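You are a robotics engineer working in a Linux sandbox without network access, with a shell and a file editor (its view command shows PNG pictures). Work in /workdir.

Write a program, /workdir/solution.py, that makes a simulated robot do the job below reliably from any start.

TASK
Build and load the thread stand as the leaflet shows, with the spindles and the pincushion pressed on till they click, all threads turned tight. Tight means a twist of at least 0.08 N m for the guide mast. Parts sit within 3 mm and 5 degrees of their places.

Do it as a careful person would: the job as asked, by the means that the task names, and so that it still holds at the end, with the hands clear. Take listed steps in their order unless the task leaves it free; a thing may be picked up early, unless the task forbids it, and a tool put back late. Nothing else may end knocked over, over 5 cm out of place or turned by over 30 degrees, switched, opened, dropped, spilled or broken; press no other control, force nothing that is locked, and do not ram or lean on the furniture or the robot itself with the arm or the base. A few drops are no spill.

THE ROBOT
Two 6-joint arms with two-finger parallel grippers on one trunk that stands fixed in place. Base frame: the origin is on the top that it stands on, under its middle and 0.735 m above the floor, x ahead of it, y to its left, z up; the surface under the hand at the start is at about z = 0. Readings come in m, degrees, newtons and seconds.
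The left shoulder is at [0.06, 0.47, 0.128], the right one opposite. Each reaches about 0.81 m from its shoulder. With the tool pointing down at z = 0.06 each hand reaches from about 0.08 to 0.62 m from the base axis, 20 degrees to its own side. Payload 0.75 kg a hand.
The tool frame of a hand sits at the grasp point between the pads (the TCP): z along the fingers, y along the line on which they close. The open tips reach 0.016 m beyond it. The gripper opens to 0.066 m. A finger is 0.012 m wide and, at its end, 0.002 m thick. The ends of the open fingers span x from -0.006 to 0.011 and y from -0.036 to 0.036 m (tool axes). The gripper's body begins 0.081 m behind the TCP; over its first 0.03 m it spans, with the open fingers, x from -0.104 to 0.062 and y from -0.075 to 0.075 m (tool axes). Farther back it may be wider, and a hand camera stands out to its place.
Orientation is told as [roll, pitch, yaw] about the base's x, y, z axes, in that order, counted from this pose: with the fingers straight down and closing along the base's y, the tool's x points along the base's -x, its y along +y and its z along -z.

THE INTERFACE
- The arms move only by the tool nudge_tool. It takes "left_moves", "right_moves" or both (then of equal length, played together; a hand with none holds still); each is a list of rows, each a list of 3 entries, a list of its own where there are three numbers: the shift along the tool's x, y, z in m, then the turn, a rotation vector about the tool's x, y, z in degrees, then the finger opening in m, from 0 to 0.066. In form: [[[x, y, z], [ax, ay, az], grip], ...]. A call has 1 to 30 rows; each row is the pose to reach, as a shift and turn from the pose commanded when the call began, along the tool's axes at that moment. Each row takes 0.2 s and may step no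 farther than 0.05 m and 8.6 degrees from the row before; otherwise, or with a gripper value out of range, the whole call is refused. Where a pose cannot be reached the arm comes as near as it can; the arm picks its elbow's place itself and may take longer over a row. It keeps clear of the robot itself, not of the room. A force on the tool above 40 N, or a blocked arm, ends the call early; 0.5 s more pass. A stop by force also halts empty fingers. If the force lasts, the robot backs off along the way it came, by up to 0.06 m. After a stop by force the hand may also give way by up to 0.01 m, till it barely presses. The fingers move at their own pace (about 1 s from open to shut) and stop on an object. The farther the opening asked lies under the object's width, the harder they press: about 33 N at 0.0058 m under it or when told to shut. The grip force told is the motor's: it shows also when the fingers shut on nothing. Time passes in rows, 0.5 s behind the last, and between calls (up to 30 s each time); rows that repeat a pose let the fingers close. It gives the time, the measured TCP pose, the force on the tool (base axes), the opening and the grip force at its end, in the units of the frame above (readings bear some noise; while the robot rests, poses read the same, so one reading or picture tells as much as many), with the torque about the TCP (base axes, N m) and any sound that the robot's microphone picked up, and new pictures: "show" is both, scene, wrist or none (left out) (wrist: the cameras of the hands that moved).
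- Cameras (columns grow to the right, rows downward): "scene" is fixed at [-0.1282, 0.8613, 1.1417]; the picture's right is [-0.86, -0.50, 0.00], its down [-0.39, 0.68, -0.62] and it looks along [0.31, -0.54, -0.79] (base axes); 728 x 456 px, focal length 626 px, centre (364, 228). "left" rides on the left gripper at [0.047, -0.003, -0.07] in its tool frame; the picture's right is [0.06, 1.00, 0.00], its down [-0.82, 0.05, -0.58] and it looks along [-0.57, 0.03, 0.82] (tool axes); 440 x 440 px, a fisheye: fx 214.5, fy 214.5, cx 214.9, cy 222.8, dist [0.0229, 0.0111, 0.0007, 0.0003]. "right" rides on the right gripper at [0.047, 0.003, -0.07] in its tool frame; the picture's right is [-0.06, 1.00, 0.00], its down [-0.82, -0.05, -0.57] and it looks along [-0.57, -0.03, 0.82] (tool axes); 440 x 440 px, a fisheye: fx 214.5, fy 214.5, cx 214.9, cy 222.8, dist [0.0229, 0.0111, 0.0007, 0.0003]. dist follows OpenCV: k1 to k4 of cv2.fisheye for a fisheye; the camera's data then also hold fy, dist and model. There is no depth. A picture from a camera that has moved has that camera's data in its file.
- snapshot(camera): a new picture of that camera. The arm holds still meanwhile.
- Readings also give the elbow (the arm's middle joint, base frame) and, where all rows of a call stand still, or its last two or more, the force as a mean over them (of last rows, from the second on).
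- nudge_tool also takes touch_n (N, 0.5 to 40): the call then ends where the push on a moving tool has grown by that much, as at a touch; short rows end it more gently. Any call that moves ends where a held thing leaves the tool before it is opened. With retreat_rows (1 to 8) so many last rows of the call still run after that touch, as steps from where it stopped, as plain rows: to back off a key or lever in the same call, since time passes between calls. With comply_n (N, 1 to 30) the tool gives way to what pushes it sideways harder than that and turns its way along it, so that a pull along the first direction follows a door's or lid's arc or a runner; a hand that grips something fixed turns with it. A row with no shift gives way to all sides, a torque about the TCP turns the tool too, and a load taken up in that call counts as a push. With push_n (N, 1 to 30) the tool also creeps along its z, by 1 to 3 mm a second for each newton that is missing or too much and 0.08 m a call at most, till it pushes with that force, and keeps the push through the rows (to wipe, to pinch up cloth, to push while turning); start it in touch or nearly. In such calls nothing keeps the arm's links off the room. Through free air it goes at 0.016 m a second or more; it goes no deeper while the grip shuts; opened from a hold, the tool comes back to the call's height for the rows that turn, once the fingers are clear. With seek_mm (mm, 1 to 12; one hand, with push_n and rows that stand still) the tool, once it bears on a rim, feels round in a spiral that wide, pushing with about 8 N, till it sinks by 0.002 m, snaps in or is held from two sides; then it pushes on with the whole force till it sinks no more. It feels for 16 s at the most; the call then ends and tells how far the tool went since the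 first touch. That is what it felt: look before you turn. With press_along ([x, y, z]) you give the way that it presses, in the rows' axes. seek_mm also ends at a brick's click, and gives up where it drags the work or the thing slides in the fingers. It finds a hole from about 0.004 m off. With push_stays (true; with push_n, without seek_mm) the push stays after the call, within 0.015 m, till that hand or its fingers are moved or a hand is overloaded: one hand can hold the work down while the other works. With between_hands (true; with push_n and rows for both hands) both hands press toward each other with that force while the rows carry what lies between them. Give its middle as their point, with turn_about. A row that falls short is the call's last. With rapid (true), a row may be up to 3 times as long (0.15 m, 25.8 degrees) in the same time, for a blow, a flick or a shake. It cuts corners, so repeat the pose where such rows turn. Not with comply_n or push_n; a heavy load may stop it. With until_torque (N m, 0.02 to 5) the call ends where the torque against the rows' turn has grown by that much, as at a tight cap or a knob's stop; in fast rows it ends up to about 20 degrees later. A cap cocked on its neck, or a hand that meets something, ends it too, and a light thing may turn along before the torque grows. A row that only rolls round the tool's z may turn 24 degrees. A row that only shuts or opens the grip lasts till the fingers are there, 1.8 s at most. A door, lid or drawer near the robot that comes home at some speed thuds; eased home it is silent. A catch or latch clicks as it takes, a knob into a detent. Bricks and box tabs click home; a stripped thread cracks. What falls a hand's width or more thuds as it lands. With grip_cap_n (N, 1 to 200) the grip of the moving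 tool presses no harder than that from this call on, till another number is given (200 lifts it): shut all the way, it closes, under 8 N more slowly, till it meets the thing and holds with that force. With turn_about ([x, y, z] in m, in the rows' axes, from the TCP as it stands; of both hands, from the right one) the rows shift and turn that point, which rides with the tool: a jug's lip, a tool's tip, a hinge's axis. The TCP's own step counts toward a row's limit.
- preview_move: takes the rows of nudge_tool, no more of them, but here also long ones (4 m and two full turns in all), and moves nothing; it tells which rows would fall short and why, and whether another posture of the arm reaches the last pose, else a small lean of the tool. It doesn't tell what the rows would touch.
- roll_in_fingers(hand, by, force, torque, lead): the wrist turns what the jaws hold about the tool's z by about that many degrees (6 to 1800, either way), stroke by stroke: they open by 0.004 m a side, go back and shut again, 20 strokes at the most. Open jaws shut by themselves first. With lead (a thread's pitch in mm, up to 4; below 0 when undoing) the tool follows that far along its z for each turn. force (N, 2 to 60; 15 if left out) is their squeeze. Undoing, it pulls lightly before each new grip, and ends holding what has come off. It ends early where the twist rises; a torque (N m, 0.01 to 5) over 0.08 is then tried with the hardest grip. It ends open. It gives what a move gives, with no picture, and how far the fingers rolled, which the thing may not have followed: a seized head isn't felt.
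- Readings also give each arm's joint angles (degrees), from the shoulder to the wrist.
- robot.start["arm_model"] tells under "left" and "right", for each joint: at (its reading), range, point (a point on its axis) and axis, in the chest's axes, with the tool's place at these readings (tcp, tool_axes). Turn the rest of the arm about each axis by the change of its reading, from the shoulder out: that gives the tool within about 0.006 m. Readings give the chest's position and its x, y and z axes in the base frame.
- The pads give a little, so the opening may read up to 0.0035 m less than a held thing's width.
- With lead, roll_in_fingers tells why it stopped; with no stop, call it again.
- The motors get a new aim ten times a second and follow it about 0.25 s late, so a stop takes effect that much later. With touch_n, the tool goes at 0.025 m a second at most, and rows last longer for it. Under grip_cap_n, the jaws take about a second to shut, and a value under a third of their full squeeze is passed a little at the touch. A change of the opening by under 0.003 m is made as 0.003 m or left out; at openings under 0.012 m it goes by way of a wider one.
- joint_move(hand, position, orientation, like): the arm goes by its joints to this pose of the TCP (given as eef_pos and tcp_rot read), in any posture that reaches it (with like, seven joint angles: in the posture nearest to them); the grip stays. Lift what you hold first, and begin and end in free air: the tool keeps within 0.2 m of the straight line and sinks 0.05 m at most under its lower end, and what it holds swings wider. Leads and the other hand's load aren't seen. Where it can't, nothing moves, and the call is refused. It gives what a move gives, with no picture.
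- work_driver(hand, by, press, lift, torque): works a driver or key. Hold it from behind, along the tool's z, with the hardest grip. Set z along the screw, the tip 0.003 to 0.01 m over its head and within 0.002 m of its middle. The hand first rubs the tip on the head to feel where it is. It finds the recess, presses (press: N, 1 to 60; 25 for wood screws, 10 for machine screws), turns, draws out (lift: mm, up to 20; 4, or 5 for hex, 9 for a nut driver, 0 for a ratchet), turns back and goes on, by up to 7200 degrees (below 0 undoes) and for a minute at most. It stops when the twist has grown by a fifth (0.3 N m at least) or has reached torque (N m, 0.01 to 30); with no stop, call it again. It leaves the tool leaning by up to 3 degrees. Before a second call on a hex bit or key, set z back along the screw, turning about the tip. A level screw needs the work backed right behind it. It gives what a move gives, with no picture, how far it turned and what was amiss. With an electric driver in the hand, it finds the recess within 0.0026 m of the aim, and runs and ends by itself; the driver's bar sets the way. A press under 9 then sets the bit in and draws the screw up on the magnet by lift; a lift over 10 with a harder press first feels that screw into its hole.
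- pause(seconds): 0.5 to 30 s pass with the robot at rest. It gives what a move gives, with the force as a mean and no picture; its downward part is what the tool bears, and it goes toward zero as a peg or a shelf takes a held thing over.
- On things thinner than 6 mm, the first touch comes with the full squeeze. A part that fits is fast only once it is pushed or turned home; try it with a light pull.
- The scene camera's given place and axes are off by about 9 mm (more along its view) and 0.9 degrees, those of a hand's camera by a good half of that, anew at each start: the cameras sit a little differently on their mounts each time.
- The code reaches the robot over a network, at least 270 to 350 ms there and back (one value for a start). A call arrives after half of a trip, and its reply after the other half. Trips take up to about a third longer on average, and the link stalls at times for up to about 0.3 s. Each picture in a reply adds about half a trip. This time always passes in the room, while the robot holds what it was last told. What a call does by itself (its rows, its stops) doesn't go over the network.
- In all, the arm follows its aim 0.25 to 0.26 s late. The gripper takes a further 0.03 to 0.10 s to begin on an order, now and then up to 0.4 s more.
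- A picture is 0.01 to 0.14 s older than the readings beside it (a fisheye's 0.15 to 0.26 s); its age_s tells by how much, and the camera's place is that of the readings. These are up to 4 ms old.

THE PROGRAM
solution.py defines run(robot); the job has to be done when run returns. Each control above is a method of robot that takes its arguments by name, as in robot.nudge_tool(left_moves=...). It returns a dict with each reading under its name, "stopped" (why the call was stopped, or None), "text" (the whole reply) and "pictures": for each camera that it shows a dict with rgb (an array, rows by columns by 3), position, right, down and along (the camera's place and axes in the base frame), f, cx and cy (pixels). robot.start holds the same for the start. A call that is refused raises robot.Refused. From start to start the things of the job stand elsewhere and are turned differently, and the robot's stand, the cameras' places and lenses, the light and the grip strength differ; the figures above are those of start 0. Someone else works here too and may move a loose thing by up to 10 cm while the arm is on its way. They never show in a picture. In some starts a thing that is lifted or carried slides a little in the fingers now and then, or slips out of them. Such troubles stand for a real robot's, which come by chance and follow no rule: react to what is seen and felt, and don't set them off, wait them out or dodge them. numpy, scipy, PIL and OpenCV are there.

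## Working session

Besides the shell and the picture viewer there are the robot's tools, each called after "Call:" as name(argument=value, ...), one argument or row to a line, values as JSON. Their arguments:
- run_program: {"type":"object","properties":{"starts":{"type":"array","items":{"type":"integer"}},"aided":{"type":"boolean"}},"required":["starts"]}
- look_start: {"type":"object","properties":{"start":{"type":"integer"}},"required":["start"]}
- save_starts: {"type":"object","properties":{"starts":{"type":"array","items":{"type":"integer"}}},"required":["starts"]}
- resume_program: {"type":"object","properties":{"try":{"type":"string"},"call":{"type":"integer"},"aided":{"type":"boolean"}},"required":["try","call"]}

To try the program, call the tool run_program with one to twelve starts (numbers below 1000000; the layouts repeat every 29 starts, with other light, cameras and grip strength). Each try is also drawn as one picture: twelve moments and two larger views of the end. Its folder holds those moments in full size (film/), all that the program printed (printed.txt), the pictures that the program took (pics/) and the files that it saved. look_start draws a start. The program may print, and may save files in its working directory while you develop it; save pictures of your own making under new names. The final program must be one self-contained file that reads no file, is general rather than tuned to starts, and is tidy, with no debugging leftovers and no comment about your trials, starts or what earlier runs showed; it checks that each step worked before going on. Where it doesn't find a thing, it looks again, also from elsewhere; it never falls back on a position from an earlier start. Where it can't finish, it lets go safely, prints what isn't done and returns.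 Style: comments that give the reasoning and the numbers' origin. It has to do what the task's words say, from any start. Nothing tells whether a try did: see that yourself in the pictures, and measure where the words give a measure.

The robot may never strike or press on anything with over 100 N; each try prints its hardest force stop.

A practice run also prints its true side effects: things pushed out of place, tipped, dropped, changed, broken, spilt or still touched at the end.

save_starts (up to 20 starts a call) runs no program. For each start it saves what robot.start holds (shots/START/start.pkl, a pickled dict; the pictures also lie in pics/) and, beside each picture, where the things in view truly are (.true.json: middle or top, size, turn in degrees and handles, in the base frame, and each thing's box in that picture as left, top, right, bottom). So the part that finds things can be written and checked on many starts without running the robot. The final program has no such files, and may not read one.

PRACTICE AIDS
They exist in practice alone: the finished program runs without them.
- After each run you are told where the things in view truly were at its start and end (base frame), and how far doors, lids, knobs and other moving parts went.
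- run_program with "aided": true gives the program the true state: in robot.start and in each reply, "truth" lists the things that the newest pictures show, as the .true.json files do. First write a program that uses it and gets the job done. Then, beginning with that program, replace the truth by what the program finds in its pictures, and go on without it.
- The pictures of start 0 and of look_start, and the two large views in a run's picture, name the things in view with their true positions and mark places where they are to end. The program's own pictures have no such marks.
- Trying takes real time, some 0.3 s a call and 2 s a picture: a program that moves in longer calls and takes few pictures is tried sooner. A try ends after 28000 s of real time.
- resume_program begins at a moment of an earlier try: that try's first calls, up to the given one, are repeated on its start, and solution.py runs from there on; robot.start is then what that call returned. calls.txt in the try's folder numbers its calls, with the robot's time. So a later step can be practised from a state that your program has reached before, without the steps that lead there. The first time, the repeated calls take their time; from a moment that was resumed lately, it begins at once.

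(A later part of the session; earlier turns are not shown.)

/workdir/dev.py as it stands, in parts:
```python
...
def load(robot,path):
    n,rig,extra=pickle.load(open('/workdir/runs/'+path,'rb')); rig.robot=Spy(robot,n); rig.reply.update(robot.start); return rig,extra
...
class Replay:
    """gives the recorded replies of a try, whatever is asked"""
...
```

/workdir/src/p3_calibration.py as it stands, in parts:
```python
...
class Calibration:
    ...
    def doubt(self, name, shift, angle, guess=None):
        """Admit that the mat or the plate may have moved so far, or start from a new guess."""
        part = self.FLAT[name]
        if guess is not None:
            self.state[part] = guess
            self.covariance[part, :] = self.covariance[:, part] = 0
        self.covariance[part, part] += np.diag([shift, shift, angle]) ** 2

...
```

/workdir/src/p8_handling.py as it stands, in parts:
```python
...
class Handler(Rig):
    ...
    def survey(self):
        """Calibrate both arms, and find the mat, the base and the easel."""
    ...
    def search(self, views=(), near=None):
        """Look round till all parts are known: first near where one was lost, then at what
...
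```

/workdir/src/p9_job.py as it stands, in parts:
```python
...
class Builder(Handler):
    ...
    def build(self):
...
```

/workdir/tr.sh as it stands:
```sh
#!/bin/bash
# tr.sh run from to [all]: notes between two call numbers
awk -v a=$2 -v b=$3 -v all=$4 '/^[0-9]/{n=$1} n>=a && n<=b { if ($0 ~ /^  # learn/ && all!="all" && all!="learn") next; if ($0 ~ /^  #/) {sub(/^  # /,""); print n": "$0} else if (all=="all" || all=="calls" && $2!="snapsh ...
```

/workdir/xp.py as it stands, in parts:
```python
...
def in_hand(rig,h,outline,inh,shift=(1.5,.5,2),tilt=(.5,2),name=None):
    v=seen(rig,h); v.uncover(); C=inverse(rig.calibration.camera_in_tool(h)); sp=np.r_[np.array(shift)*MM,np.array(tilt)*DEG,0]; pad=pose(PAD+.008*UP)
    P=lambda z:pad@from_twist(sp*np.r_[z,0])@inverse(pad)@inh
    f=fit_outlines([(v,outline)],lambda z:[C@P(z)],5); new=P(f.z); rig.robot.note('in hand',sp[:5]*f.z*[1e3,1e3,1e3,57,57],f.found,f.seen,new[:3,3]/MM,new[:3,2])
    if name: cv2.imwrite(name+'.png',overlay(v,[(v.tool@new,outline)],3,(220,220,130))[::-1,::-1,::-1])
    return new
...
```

View /workdir/v/m.png

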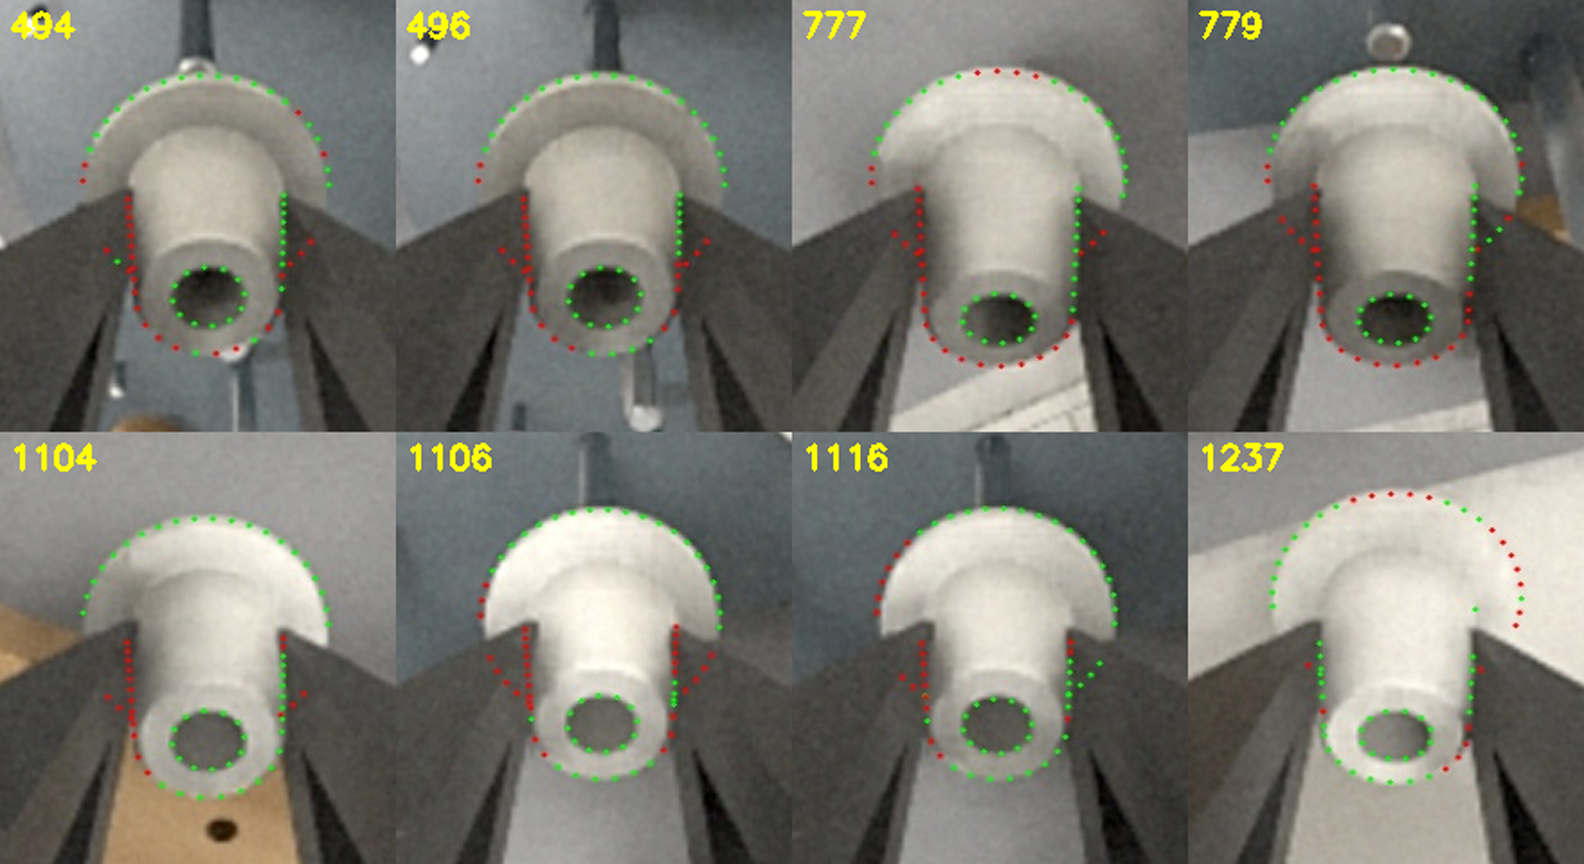

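```bash
cd /workdir; cat > t74.py <<'E'
"""replay a run with the source it was made with; dump the in-hand looks"""
from dev import *
import dev
run=sys.argv[1]; R=Replay(run); b=Builder(R); out=[]
def strip(v):
    w=copy.copy(v); w.rgb=cv2.imencode('.png',v.rgb)[1]; w.free=cv2.imencode('.png',v.free)[1]; return w
tr=dev.track
def track2(load,view,camera,bumped):
    out.append(('track',R.n,load.kind.name,load.in_hand.copy(),load.doubt.copy(),strip(view),camera,bumped)); return tr(load,view,camera,bumped)
dev.track=track2
def note(*a):
    if a[0] in('pick','peck','down'): 
        arm=[x for x in b.arms.values() if x.load]
        out.append((a[0],R.n,*a[1:],arm[0].load.in_hand.copy() if arm else None,arm[0].width if arm else None))
b.note=note
try: b.search(b.survey()); b.build()
except (End,Trouble,AssertionError) as e: print(run,'end',R.n,repr(e))
pickle.dump(out,open(f'v/rec_{run}.pkl','wb'))
E
(for s in 3 4 7; do python3 t74.py 030_start$s | tail -1; done > v/a.txt 2>&1 &  for s in 8 0 1; do python3 t74.py 030_start$s | tail -1; done > v/b.txt 2>&1; wait) & 
python3 - <<'E'
import json
T=json.load(open('/workdir/shots/3/pics/000_scene.true.json'))['things']
print({t['name']:t['size'] for t in T})
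E
./tr.sh 030_start3 134 158 | grep -v "learn" | cut -c1-200
```

```text
{'thread stand base': [0.26, 0.13, 0.03], 'cone holder': [0.036, 0.036, 0.03], 'quilting thread cone': [0.05, 0.05, 0.066], 'large metal bobbin': [0.025, 0.025, 0.011], 'thread guide bar': [0.244, 0.02, 0.009], 'steel spindle': [0.008, 0.008, 0.09], 'guide mast': [0.014, 0.014, 0.149]}
147: peck mast 0 [-1.72 -2.82] sunk 4.6 [0.6 0.3 6.7]
148: down mast [-0.09 -0.08 -4.33] [0.3 -1.6 5.6]
150 {'left: 13, 'until_torque': 0.1} t263.0 [353. 329.9 120.4] [-0.5, 3.1, 32.1] F[1.4, -0.9, -2.5] T[0.03, 0.21, -0.08] w5.0 f32 STOP:stopped in row 5 (left hand): the torque grew by the am
150: stroke 94 True 0.005
157: twists [-0.09, -0.08, -0.11, -0.14]
```

```bash
cd /workdir; ./tr.sh 030_start3 142 160 calls | cut -c1-150; ./tr.sh 030_start3 234 248 calls | cut -c1-150
```

```text
142 {'left: 1} t251.5 [352.9 322.2 124.3] [-3.7, 1.0, -21.8] F[5.2, -2.4, 0.9] T[0.0, 0.17, -0.01] w12.6 f32 
143 {'left: 1} t252.6 [352. 322.7 123.2] [-3.6, 1.1, -21.8] F[5.6, -2.4, 0.1] T[0.0, 0.18, 0.0] w12.6 f32 
144 {'left: 1} t253.7 [351.5 323.3 121.6] [-3.6, 1.1, -21.8] F[2.4, -1.8, 0.4] T[-0.03, 0.22, 0.0] w12.6 f32 
145 {'left: 1} t254.8 [351.5 323.2 121.6] [-3.6, 1.1, -21.8] F[1.3, -1.1, 3.1] T[0.04, 0.31, 0.03] w12.6 f32 
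146 {'left: 1} t255.9 [351.5 323.2 121.6] [-3.6, 1.1, -21.9] F[1.6, -0.8, 3.1] T[0.06, 0.28, 0.0] w12.6 f32 
147 {'left: 1} t256.9 [351.6 323.2 121.6] [-3.6, 1.1, -21.9] F[0.6, 0.3, 6.7] T[0.05, 0.28, -0.05] w12.6 f32 
147: peck mast 0 [-1.72 -2.82] sunk 4.6 [0.6 0.3 6.7]
148 {'left: 2} t258.2 [351.7 323.3 121.5] [-3.6, 0.9, -22.0] F[0.3, -1.6, 5.6] T[-0.22, -0.02, 0.02] w12.6 f32 
148: down mast [-0.09 -0.08 -4.33] [0.3 -1.6 5.6]
149 {'left: 7} t260.5 [351.6 324.4 120.8] [3.4, 0.7, 125.1] F[0.9, 1.4, 1.6] T[0.15, 0.48, -0.25] w5.8 f31 
150 {'left: 13, 'until_torque': 0.1} t263.0 [353. 329.9 120.4] [-0.5, 3.1, 32.1] F[1.4, -0.9, -2.5] T[0.03, 0.21, -0.08] w5.0 f32 STOP:stopped in row 
150: stroke 94 True 0.005
151 {'left: 1} t264.3 [352.9 330. 120.4] [-0.4, 3.1, 32.8] F[-1.4, 0.3, -1.2] T[-0.17, -0.19, 0.02] w21.2 f0 
152 {'left: 5} t266.2 [354.1 330.5 120.3] [3.0, 0.4, 126.6] F[4.2, -0.6, 0.4] T[0.01, 0.26, -0.07] w21.6 f2 
153 {'left: 1} t267.5 [355.2 333.9 120.3] [2.8, 0.2, 127.7] F[1.9, 1.5, 0.4] T[-0.24, -0.04, 0.0] w7.9 f32 
154 {'left: 4} t269.4 [352.4 331.6 120.4] [3.1, 1.5, 103.0] F[-3.8, 1.9, -0.8] T[-0.06, -0.29, 0.09] w7.6 f32 
155 {'left: 4} t271.1 [352. 331.6 120.3] [2.2, 2.4, 78.1] F[-3.5, 2.1, 0.8] T[-0.01, -0.45, 0.08] w7.6 f32 
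156 {'left: 4} t272.7 [352.5 333. 120.2] [1.1, 3.2, 53.3] F[-4.4, 2.6, 0.2] T[-0.19, -0.44, 0.11] w7.6 f32 
157 {'left: 4} t274.4 [353.3 336.1 120.2] [-0.2, 3.2, 28.8] F[-1.5, 3.6, 3.3] T[-0.32, -0.24, 0.14] w7.6 f32 
157: twists [-0.09, -0.08, -0.11, -0.14]
158 {'left: 1} t275.7 [352.9 332.3 120.4] [-0.7, 3.2, 27.3] F[0.4, 0.3, 0.8] T[0.05, 0.07, -0.03] w21.2 f0 
159 {'left: 11} t278.7 [351.2 328.9 190.8] [-1.0, 3.2, 26.3] F[1.0, -0.5, -3.1] T[-0.16, -0.16, -0.01] w21.2 f0 
160: checkpoint step0_160 160
160: slide to [336. 224.] -75.00000000000003 [] 0.19988074011454465
234 {'left: 14, 'until_torque': 0.1} t413.6 [405.5 131.9 114.9] [2.9, -2.5, 168.1] F[-5.5, 4.1, -0.2] T[-0.22, -0.24, 0.02] w12.6 f32 
234: stroke 896 False 0.0126
235 {'left: 1} t414.8 [405.7 132.3 115.1] [2.9, -2.4, 168.0] F[-0.6, -0.3, 1.9] T[0.08, 0.16, 0.03] w21.6 f0 
236 {'left: 14} t418.5 [406.3 133.6 113.3] [3.5, 1.3, 107.2] F[-3.3, 2.9, -1.3] T[-0.06, -0.15, 0.0] w21.6 f0 
237 {'left: 1} t419.7 [406.2 133.4 113.4] [3.5, 1.3, 107.6] F[0.0, -1.6, 1.4] T[0.07, 0.18, 0.0] w12.6 f32 
238 {'left: 14, 'until_torque': 0.1} t423.5 [404.7 132.5 112.6] [2.8, -2.7, 168.2] F[-4.8, 3.5, -1.1] T[-0.21, -0.22, 0.04] w12.6 f32 
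238: stroke 1195 False 0.0126
239 {'left: 1} t425.0 [405.1 132.4 113. ] [2.8, -2.7, 168.2] F[-5.1, 3.6, -1.4] T[-0.03, 0.06, 0.04] w21.6 f0 
240 {'left: 14} t428.8 [406. 132.9 112.8] [3.6, 1.3, 107.3] F[-3.2, 2.5, -1.4] T[-0.13, -0.08, 0.02] w21.6 f0 
241 {'left: 1} t430.1 [406.1 133. 112.8] [3.5, 1.2, 107.5] F[3.9, -4.8, 2.7] T[0.17, 0.17, -0.04] w12.6 f33 
242 {'left: 14, 'until_torque': 0.1} t433.7 [406.1 132.9 112.3] [-0.1, -3.7, -141.0] F[1.6, -0.8, 2.8] T[-0.03, -0.16, -0.03] w12.6 f32 STOP:stopped i
242: stroke 1444 True 0.0126
243 {'left: 1} t434.9 [405.7 132.5 112.3] [-0.2, -3.6, -140.4] F[1.3, -0.1, 0.0] T[-0.1, -0.02, -0.05] w21.6 f0 
244 {'left: 11} t438.0 [405.5 132.2 112.1] [3.5, 1.2, 107.4] F[-0.8, 0.6, 0.7] T[0.06, -0.02, 0.03] w21.6 f0 
245 {'left: 1} t439.2 [405.6 132.2 112.2] [3.5, 1.2, 107.8] F[-4.9, 4.8, 0.5] T[-0.23, -0.05, -0.01] w12.6 f32 
246 {'left: 4} t440.9 [405.5 131.4 112.4] [2.7, 2.6, 83.9] F[-1.6, 0.6, -0.6] T[-0.17, -0.1, 0.15] w12.6 f32 
247 {'left: 4} t442.6 [405. 131.3 112.4] [1.4, 3.5, 59.2] F[-1.9, 0.8, -0.4] T[-0.08, -0.09, 0.17] w12.6 f32 
248 {'left: 4} t444.3 [403.2 130.8 112.3] [0.0, 4.0, 34.1] F[-1.4, 0.8, 2.5] T[-0.11, -0.22, 0.22] w12.6 f32 
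```

```bash
cd /workdir && cat v/a.txt v/b.txt 2>/dev/null | tail -30; ls -la v/rec_* ; ps aux | grep python | head; wc -l src/*.py
```

```text
agent     7909  0.0  0.0   4320  2632 ?        S    04:04   0:00 grep python
   154 src/p1_geometry.py
   253 src/p2_edges.py
    52 src/p2b_shapes.py
   149 src/p3_calibration.py
   183 src/p4_motion.py
   130 src/p5_parts.py
   281 src/p6_finding.py
   388 src/p7_planning.py
   404 src/p8_handling.py
   373 src/p9_job.py
  2367 total
```

```bash
cd /workdir && cat src/p9_job.py
```

```text
# ----------------------------------------------------------------------------
# The job, in the leaflet's order.
# ----------------------------------------------------------------------------
# place: where the part's foot ends on the plate; entry: how far over that it first meets what
# it goes on; dip: from how much deeper it is surely on that; catch: how far off it may be
# to slide on, from the bores' clearance and the chamfers.
Step = namedtuple("Step", "kind place entry dip catch")
SPINDLE_DEPTH, SPINDLE_HEIGHT, MAST_SHOULDER = 0.010, 0.080, 0.136
STEPS = ([Step(MAST, stud, 0.009, 0.0022, 0.0009) for stud in STUDS]
         + [Step(CUSHION, PEG, 0.009, 0.003, 0.0009)]
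         + [Step(SPINDLE, hole - SPINDLE_DEPTH * UP, SPINDLE_DEPTH, 0.0035, 0.0009) for hole in HOLES]
         + [Step(HOLDER, hole, SPINDLE_HEIGHT, 0.0045, 0.0012) for hole in HOLES]
         + [Step(cone, hole + 0.003 * UP, SPINDLE_HEIGHT - 0.003, 0.005, 0.004) for cone, hole in zip(CONES, HOLES)]
         + [Step(bobbin, pin, 0.016, 0.0045, 0.0009) for bobbin, pin in zip(BOBBINS, PINS)]
         + [Step(BAR, np.mean(STUDS, 0) + MAST_SHOULDER * UP, 0.013, 0.009, 0.0012)])
CLICKING = [number for number, step in enumerate(STEPS) if step.kind in (CUSHION, SPINDLE)]
ATTEMPTS, PECKS = 10, 20
TIGHT = 0.1  # N m; the task asks for 0.08, and the reading is good to a few hundredths
THREAD_PITCH = 0.001  # the studs are M6
STROKE = 150 * DEG  # to either side of the last joint's middle


class Builder(Handler):
    def __init__(self, robot):
        super().__init__(robot)
        self.plate_lost = False
        self.mounted = {}  # by the number of its step, each part that was let go in its place
        self.done = set()  # the steps whose result was heard, felt or seen

    def call(self, name, **arguments):
        """A snap tells that the part under the working hand went home, a pop that it came loose again."""
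        reply = super().call(name, **arguments)
        for sound in re.findall("snap|click|pop", str(reply.get("heard"))):
            number = min(CLICKING, key=lambda number: min(
                norm((arm.tool[:3, 3] - self.goal(STEPS[number]).where[:3, 3])[:2]) for arm in self.arms.values()))
            (self.done.discard if sound == "pop" else self.done.add)(number)
        return reply

    def goal(self, step):
        return Goal(self.scene.plate.pose @ pose(step.place), step.entry + 0.035, FINE_SPAN)

    # The base.

    def sight_plate(self, arm):
        """A view that shows the base where it is taken to be; raise if it has gone."""
        view = self.see(arm)
        if not view.shows_plate:
            self.calibration.doubt("plate", 0.008, 0.05)
            if not self.learn(view):
                self.plate_lost = True
                raise Trouble("the base is no longer where it was")
        return view

    def seek_plate(self):
        views = []
        for offset in ((0, 0.08), (0, -0.08), (0.1, 0), (0, 0.2), (0, -0.2), (-0.1, 0)):
            view = self.see_point(self.scene.plate.middle + [*offset, 0], views)
            views += [view] * (view is not None)
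            if len(views) >= 3:
                self.calibration.doubt("plate", 0.006, 0.04, plate_place(views))
                self.scene.update()
                if sum(self.learn(view, 0.6) for view in views) >= 2:
                    self.plate_lost = False
                    return
        raise Trouble("the base isn't found")

    def arrange_plate(self):
        """Slide the base, with the way cleared first, till the left hand reaches both studs."""
        for _ in range(12):
            if awkwardness(self.scene, self.scene.plate.pose) < 1:
                return
            slide = best_slide(self.scene)
            self.note("slide to", slide.path[-1][:2, 3] / MM, yaw_of(slide.path[-1]) / DEG, [t.kind.name for t in slide.blockers], awkwardness(self.scene, slide.path[-1]))
            for thing in slide.blockers:
                self.set_aside(thing, "left", [Thing(PLATE, where) for where in slide.path])
            self.slide(slide)
        raise Trouble("the base doesn't stay where it is slid to")

    def slide(self, slide):
        plate = self.scene.plate
        for hand, (width, hold) in slide.grips.items():
            arm = self.use(hand) if hand == "left" else self.arms[hand]
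            arm.grip = width + PICK_GAP
            self.travel(arm, shifted(plate.pose @ hold, 0.06 * UP))
            self.sight_plate(arm)
            self.move(arm, shifted(plate.pose @ hold, 0.02 * UP), 0.009)
            self.sight_plate(arm)
            self.settle(arm, plate.pose @ hold)
            self.note("handle", hand, arm.miss(plate.pose @ hold) / MM)
        for hand, (width, _) in slide.grips.items():
            self.arms[hand].set_grip(0)
        held = all(self.arms[hand].width > 0.4 * width for hand, (width, _) in slide.grips.items())
        if held:
            start, end = plate.pose, slide.path[-1]
            count = 2 + int(norm(end[:3, 3] - start[:3, 3]) / 0.006 + abs(wrap(yaw_of(end) - yaw_of(start))) / (2.5 * DEG))
            holds = {hand: inverse(start) @ arm.tool for hand, arm in self.arms.items()}
            self.follow({hand: [where @ hold for where in plate_path(start, end, count)[1:] + [end]] for hand, hold in holds.items()})
            # The two hands tell where the base has got to.
            before, after = (np.array([apply(where, PAD) for where in tools])[:, :2]
                             for tools in (holds.values(), [arm.tool for arm in self.arms.values()]))
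            yaw = np.angle(complex(*(after[0] - after[1])) / complex(*(before[0] - before[1])))
            self.calibration.doubt("plate", 0.005, 0.05, (*(after.mean(0) - about_z(yaw)[:2, :2] @ before.mean(0)), yaw))
            self.scene.update()
        for hand, (width, _) in slide.grips.items():
            self.let_go(self.arms[hand], width + PICK_GAP, 0.06)
        for arm in self.arms.values():
            self.sight_plate(arm)
        self.note("slid", plate.pose[:2, 3] / MM, yaw_of(plate.pose) / DEG, held)

    # Mounting a part.

    def fetch(self, step):
        """Take a part for this step in a hold in which it can be mounted; one that no hand can
        take so is first set down upright, or handed on by way of the table."""
        for hops in range(5):
            things, goal = self.scene.loose(step.kind), self.goal(step)
            if not things:
                raise Trouble(f"no {step.kind.name} is found")
            move = min((best_move(self.scene, thing, [goal]) for thing in things), key=lambda move: move.cost)
            ideal, hand = min((cost + place_station(self.scene, hand, things[0], hold, goal)[0], hand)
                              for hand in SIDE for cost, hold in holds_of(step.kind, range(-40, 41, 10)))
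            self.note("fetch", step.kind.name, move.hand, "%.1f/%.1f" % (move.cost, ideal))
            if move.cost < ideal + 3 + 3 * hops:
                return self.pick(move)
            if not np.isfinite(ideal):
                break
            self.set_aside(min(things, key=lambda thing: thing.tilt), hand)
        raise Trouble(f"no hand can bring the {step.kind.name} to its place")

    def thread_on(self, arm, number):
        """Bring the load over its stud, hole or pin and onto it. The gears' play, which no reading
        shows, is as large as the bores' clearance. So the part is set down gently, and each time
        that it meets a rim, again a little farther out along a spiral."""
        load, kind, step, tool, unseen = arm.load, arm.load.kind, STEPS[number], None, 0

        def aimed(peck, height):
            radius, angle = 0.55 * step.catch * np.sqrt(peck), 137.5 * DEG * peck
            aim = flat_pose(radius * np.cos(angle), radius * np.sin(angle), 3 * radius * np.sin(1.7 * angle), step.entry + height)
            return turned_like(kind, self.goal(step).where @ aim, inverse(load.in_hand), tool)

        for peck in range(PECKS):
            if tool is None:
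                if kind in RODS:
                    self.inspect(arm)
                tool = self.carry(arm, self.goal(step))
                view = self.sight_plate(arm)
                if kind not in RODS:
                    self.sight_load(arm, view)
            self.move(arm, aimed(peck, 0.016), 0.005)
            view = self.sight_plate(arm)
            if kind in RODS and self.shifted_in_hand(arm, view):
                tool = None
                continue
            unseen = 0 if kind in RODS or self.sight_load(arm, view, bumped=peck > 0) else unseen + 1
            if unseen > 2:
                raise Trouble(f"the {kind.name} can't be made out in the {arm.hand} hand")
            foot = load.in_hand[:3, 3]
            self.move(arm, arm.poised(aimed(peck, 0), foot, 0.005), 0.004)
            self.sight_plate(arm)
            sunk = self.creep_down(arm, aimed(peck, 0), foot, step.dip + 0.003, step.catch / 3, not kind.round)
            self.note("peck", kind.name, peck, (inverse(self.goal(step).where) @ arm.tool @ load.in_hand)[:2, 3] / MM, "sunk %.1f" % (sunk / MM), arm.force)
            if sunk > step.dip:
                return
            self.lift(arm, 0.022)
            if self.next_step() != number:
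                raise Trouble("a part under it came loose")
            if kind in RODS and peck % 5 == 4:
                tool = None
        raise Trouble(f"the {kind.name} doesn't go on")

    def screw(self, arm, number):
        """Turn a mast that the hand holds on the wrist's axis, stroke by stroke. Once it bears,
        it is turned on till the pads slip on it, which they do at about 0.2 N m."""
        arm.roll(arm.roll_to(-STROKE))  # backward at first, for the threads to find each other
        turned = 0.0
        for _ in range(12):
            angle = arm.roll_to(STROKE)
            bears = "torque" in (arm.roll(angle, THREAD_PITCH * angle / (2 * np.pi), until_torque=TIGHT)["stopped"] or "")
            turned += angle - arm.roll_to(STROKE)
            self.note("stroke", "%.0f" % (turned / DEG), bears, arm.width)
            arm.set_grip(MAST.width + RELEASE_GAP)
            arm.roll(arm.roll_to(-STROKE))
            arm.set_grip(0)
            if arm.width < 0.6 * MAST.width:
                break
            if bears:
                twists = [-arm.roll(25 * DEG, step=8 * DEG)[arm.hand + "_wrist_torque"][2] for _ in range(4)]
                self.note("twists", twists)
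                if sorted(np.abs(twists))[-2] > TIGHT:
                    self.done.add(number)
                    break
        arm.set_grip(MAST.width + RELEASE_GAP)
        self.lift(arm, 0.07)
        self.calibration.doubt("plate", 0.002, 0.01)
        self.sight_plate(arm)

    def press(self, arm, number, point, forces):
        """Push ever harder till it clicks, or till the hand sinks with no click."""
        top = arm.tool[2, 3]
        for force in forces:
            if number not in self.done and arm.tool[2, 3] > top - 0.007:
                arm.bear(force, point)
                self.note("press", force, "%.1f" % ((top - arm.tool[2, 3]) / MM), arm.force, number in self.done)

    def mount(self, number):
        step, plate = STEPS[number], self.scene.plate
        arm = next((arm for arm in self.arms.values() if arm.load), None) or self.fetch(step)
        thing, kind = arm.load, step.kind
        self.thread_on(arm, number)
        foot = thing.in_hand[:3, 3]
        seat = shifted(arm.tool, (self.goal(step).where[2, 3] - apply(arm.tool, foot)[2]) * UP)
        if arm.miss(seat)[2] < -0.02:
            arm.line(shifted(seat, 0.007 * UP), 0.004, touch_n=14)
        if kind is MAST:
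            arm.bear(3, foot)
        elif arm.miss(seat)[2] > -0.02:
            self.creep_down(arm, seat, foot, 0.003, np.inf)
        if number in CLICKING:
            self.press(arm, number, foot, (8, 12, 16, 20))
        self.note("down", kind.name, arm.miss(seat) / MM, arm.force)
        if arm.miss(seat)[2] < -0.008 and kind is not HOLDER and number not in self.done:
            raise Trouble(f"the {kind.name} sticks on its way down")
        thing.carrier, thing.seat = plate, pose(step.place)
        self.mounted[number] = thing
        if kind is MAST and thing.in_hand[2, 2] < -np.cos(8 * DEG):
            arm.load = None
            self.scene.things.append(thing)
            self.scene.update()
            self.screw(arm, number)
        else:
            self.let_go(arm, kind.width + RELEASE_GAP, 0.07)
            self.calibration.doubt("plate", 0.001, 0.005)
            self.scene.update()
        return arm

    def reach_for(self, thing, holds, opening):
        """Bring the better hand close over a mounted part; gives it and its pose at one of the holds."""
        tools = np.vstack([spun(thing.kind, thing.pose) @ hold for hold in holds])
        cost, index, hand = min((*best_station(self.scene, hand, tools, opening, 0.05, self.scene.without(thing), limit=FINE_SPAN), hand)
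                                for hand in SIDE)
        if not np.isfinite(cost):
            raise Trouble(f"no hand reaches the {thing.kind.name}")
        arm, hold = self.use(hand), inverse(thing.pose) @ tools[index]
        arm.grip = max(opening, 0.03)
        self.travel(arm, shifted(thing.pose @ hold, 0.05 * UP))
        for height in (0.025, 0.012):
            views = views_of(thing.middle, [self.sight_plate(arm)], self.scene.without(thing))
            # Till it is fast, it may lean in its seat.
            where, merit = fit_pose(thing.kind, views, thing.pose, 0.0012, 0.0005, 1.5 * DEG)
            self.note("reach", thing.kind.name, (apply(where, 2 * thing.kind.middle) - apply(thing.pose, 2 * thing.kind.middle)) / MM, "%.2f" % merit)
            grip = apply(hold, PAD) * UP
            tool = shifted(thing.pose @ hold, (merit > SURE) * (apply(where, grip) - apply(thing.pose, grip)) * [1, 1, 0])
            self.move(arm, shifted(tool, height * UP), 0.005)
        return arm, tool

    def press_on_top(self, number):
        """Press with the shut fingertips, as a part that needs more than their friction slides in them."""
        thing = self.mounted[number]
        arm, tool = self.reach_for(thing, [holding(2 * thing.kind.middle[2], lean * DEG, TIPS) for lean in (0, 15, -15)], 0.0)
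        arm.set_grip(0)
        self.settle(arm, shifted(tool, 0.002 * UP), TIPS, 0.008, 0.0005)
        self.press(arm, number, TIPS, (8, 13, 18, 23, 28, 33))
        arm.bear(0)
        self.lift(arm, 0.04)

    def seated(self, number, arm):
        """Whether a part is seen in its place; if the first look leaves doubt, there are two more."""
        thing, views = self.mounted[number], [self.sight_plate(arm)]
        for _ in range(3):
            near = views_of(thing.middle, views, self.scene.without(thing))
            where, merit = fit_pose(thing.kind, near, thing.pose, 0.0008, 0.002, 0.7 * DEG, 0 if thing.kind.round else 0.3 * DEG)
            self.note("seated", thing.kind.name, (where[:3, 3] - thing.pose[:3, 3]) / MM, "%.2f" % merit)
            if DEBUG and near: DEBUG("picture", near[0], where, thing.kind)
            if merit > SURE and norm(where[:3, 3] - thing.pose[:3, 3]) < 0.004:
                return True
            views += filter(None, [self.see_point(thing.middle, views)])
        return False

    def advance(self, number):
        """Do what is still to be done of a step."""
        kind, arm = STEPS[number].kind, min(self.arms.values(), key=lambda arm: arm.tool[2, 3])
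        if number not in self.mounted:
            if kind is MAST and not self.loads():
                self.arrange_plate()
            arm = self.mount(number)
        if number in self.done:
            return
        thing = self.mounted[number]
        if kind is MAST:
            arm, tool = self.reach_for(thing, [hold for _, hold in holds_of(MAST, [0])], 0.03)
            self.settle(arm, tool)
            arm.set_grip(0)
            self.screw(arm, number)
        elif number in CLICKING:
            self.press_on_top(number)
        if number in self.done:
            return
        if not self.seated(number, arm):
            self.scene.forget(self.mounted.pop(number))
            self.lost_at = thing.middle
            raise Trouble(f"the {kind.name} isn't in its place")
        if kind is MAST or number in CLICKING:
            raise Trouble(f"the {kind.name} isn't fast")
        self.done.add(number)

    def back_off(self):
        """Get the hands up from whatever they are near."""
        for arm in self.arms.values():
            if arm.load is None:
                arm.set_grip(min(arm.width + PICK_GAP, OPEN))
            points = placed([arm.tool], bulk(arm.width, arm.load))[0]
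            near = [thing.points[:, 2].max() for thing in self.scene.things if thing.kind not in (POST, EASEL)
                    and thing.distance(points).min() < 0.006]
            rise = max(near, default=MAT_TOP) + 0.015 - points[:, 2].min()
            if rise > 0:
                self.lift(arm, max(0.01, rise))

    def recover(self, step):
        """Find again what is lost, and put down a part that is of no use for the step as it is held."""
        self.back_off()
        if self.plate_lost:
            self.seek_plate()
        for arm in self.arms.values():
            if arm.load and (arm.load.kind is not step.kind or not np.isfinite(self.station(arm, self.goal(step))[0])):
                self.stow(arm)
        self.search(near=self.lost_at)

    def next_step(self):
        """The first step that is not done; but a rod in the hand, which can't stand by itself, goes first."""
        waiting = sorted(set(range(len(STEPS))) - self.done)
        rods = [arm.load.kind for arm in self.arms.values() if arm.load and arm.load.kind in RODS]
        return next((number for number in waiting if STEPS[number].kind in rods and number not in self.mounted), waiting[0])

    def build(self):
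        failures, upset = [0] * len(STEPS), False
        while len(self.done) < len(STEPS):
            number = self.next_step()
            try:
                if upset or any(load.kind is not STEPS[number].kind for load in self.loads()):
                    self.recover(STEPS[number])
                upset = False
                self.advance(number)
                if DEBUG: DEBUG("step", self, number)
            except Trouble as trouble:
                print(f"{STEPS[number].kind.name}: {trouble}")
                self.note("TROUBLE", trouble)
                if DEBUG: DEBUG("trouble", self, number)
                failures[number], upset = failures[number] + 1, True
                if failures[number] == ATTEMPTS:
                    raise

    def clear_hands(self):
        with contextlib.suppress(Trouble):
            self.back_off()
        for arm in self.arms.values():
            with contextlib.suppress(Trouble):
                if arm.load:
                    self.stow(arm)
                self.rest(arm)


def run(robot):
    builder = Builder(robot)
    try:
        builder.search(builder.survey())
        builder.build()
        print("The thread stand is built and loaded.")
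    except Trouble as trouble:
        print(f"Given up: {trouble}. Not done:",
              ", ".join(step.kind.name for number, step in enumerate(STEPS) if number not in builder.done))
    builder.clear_hands()
```

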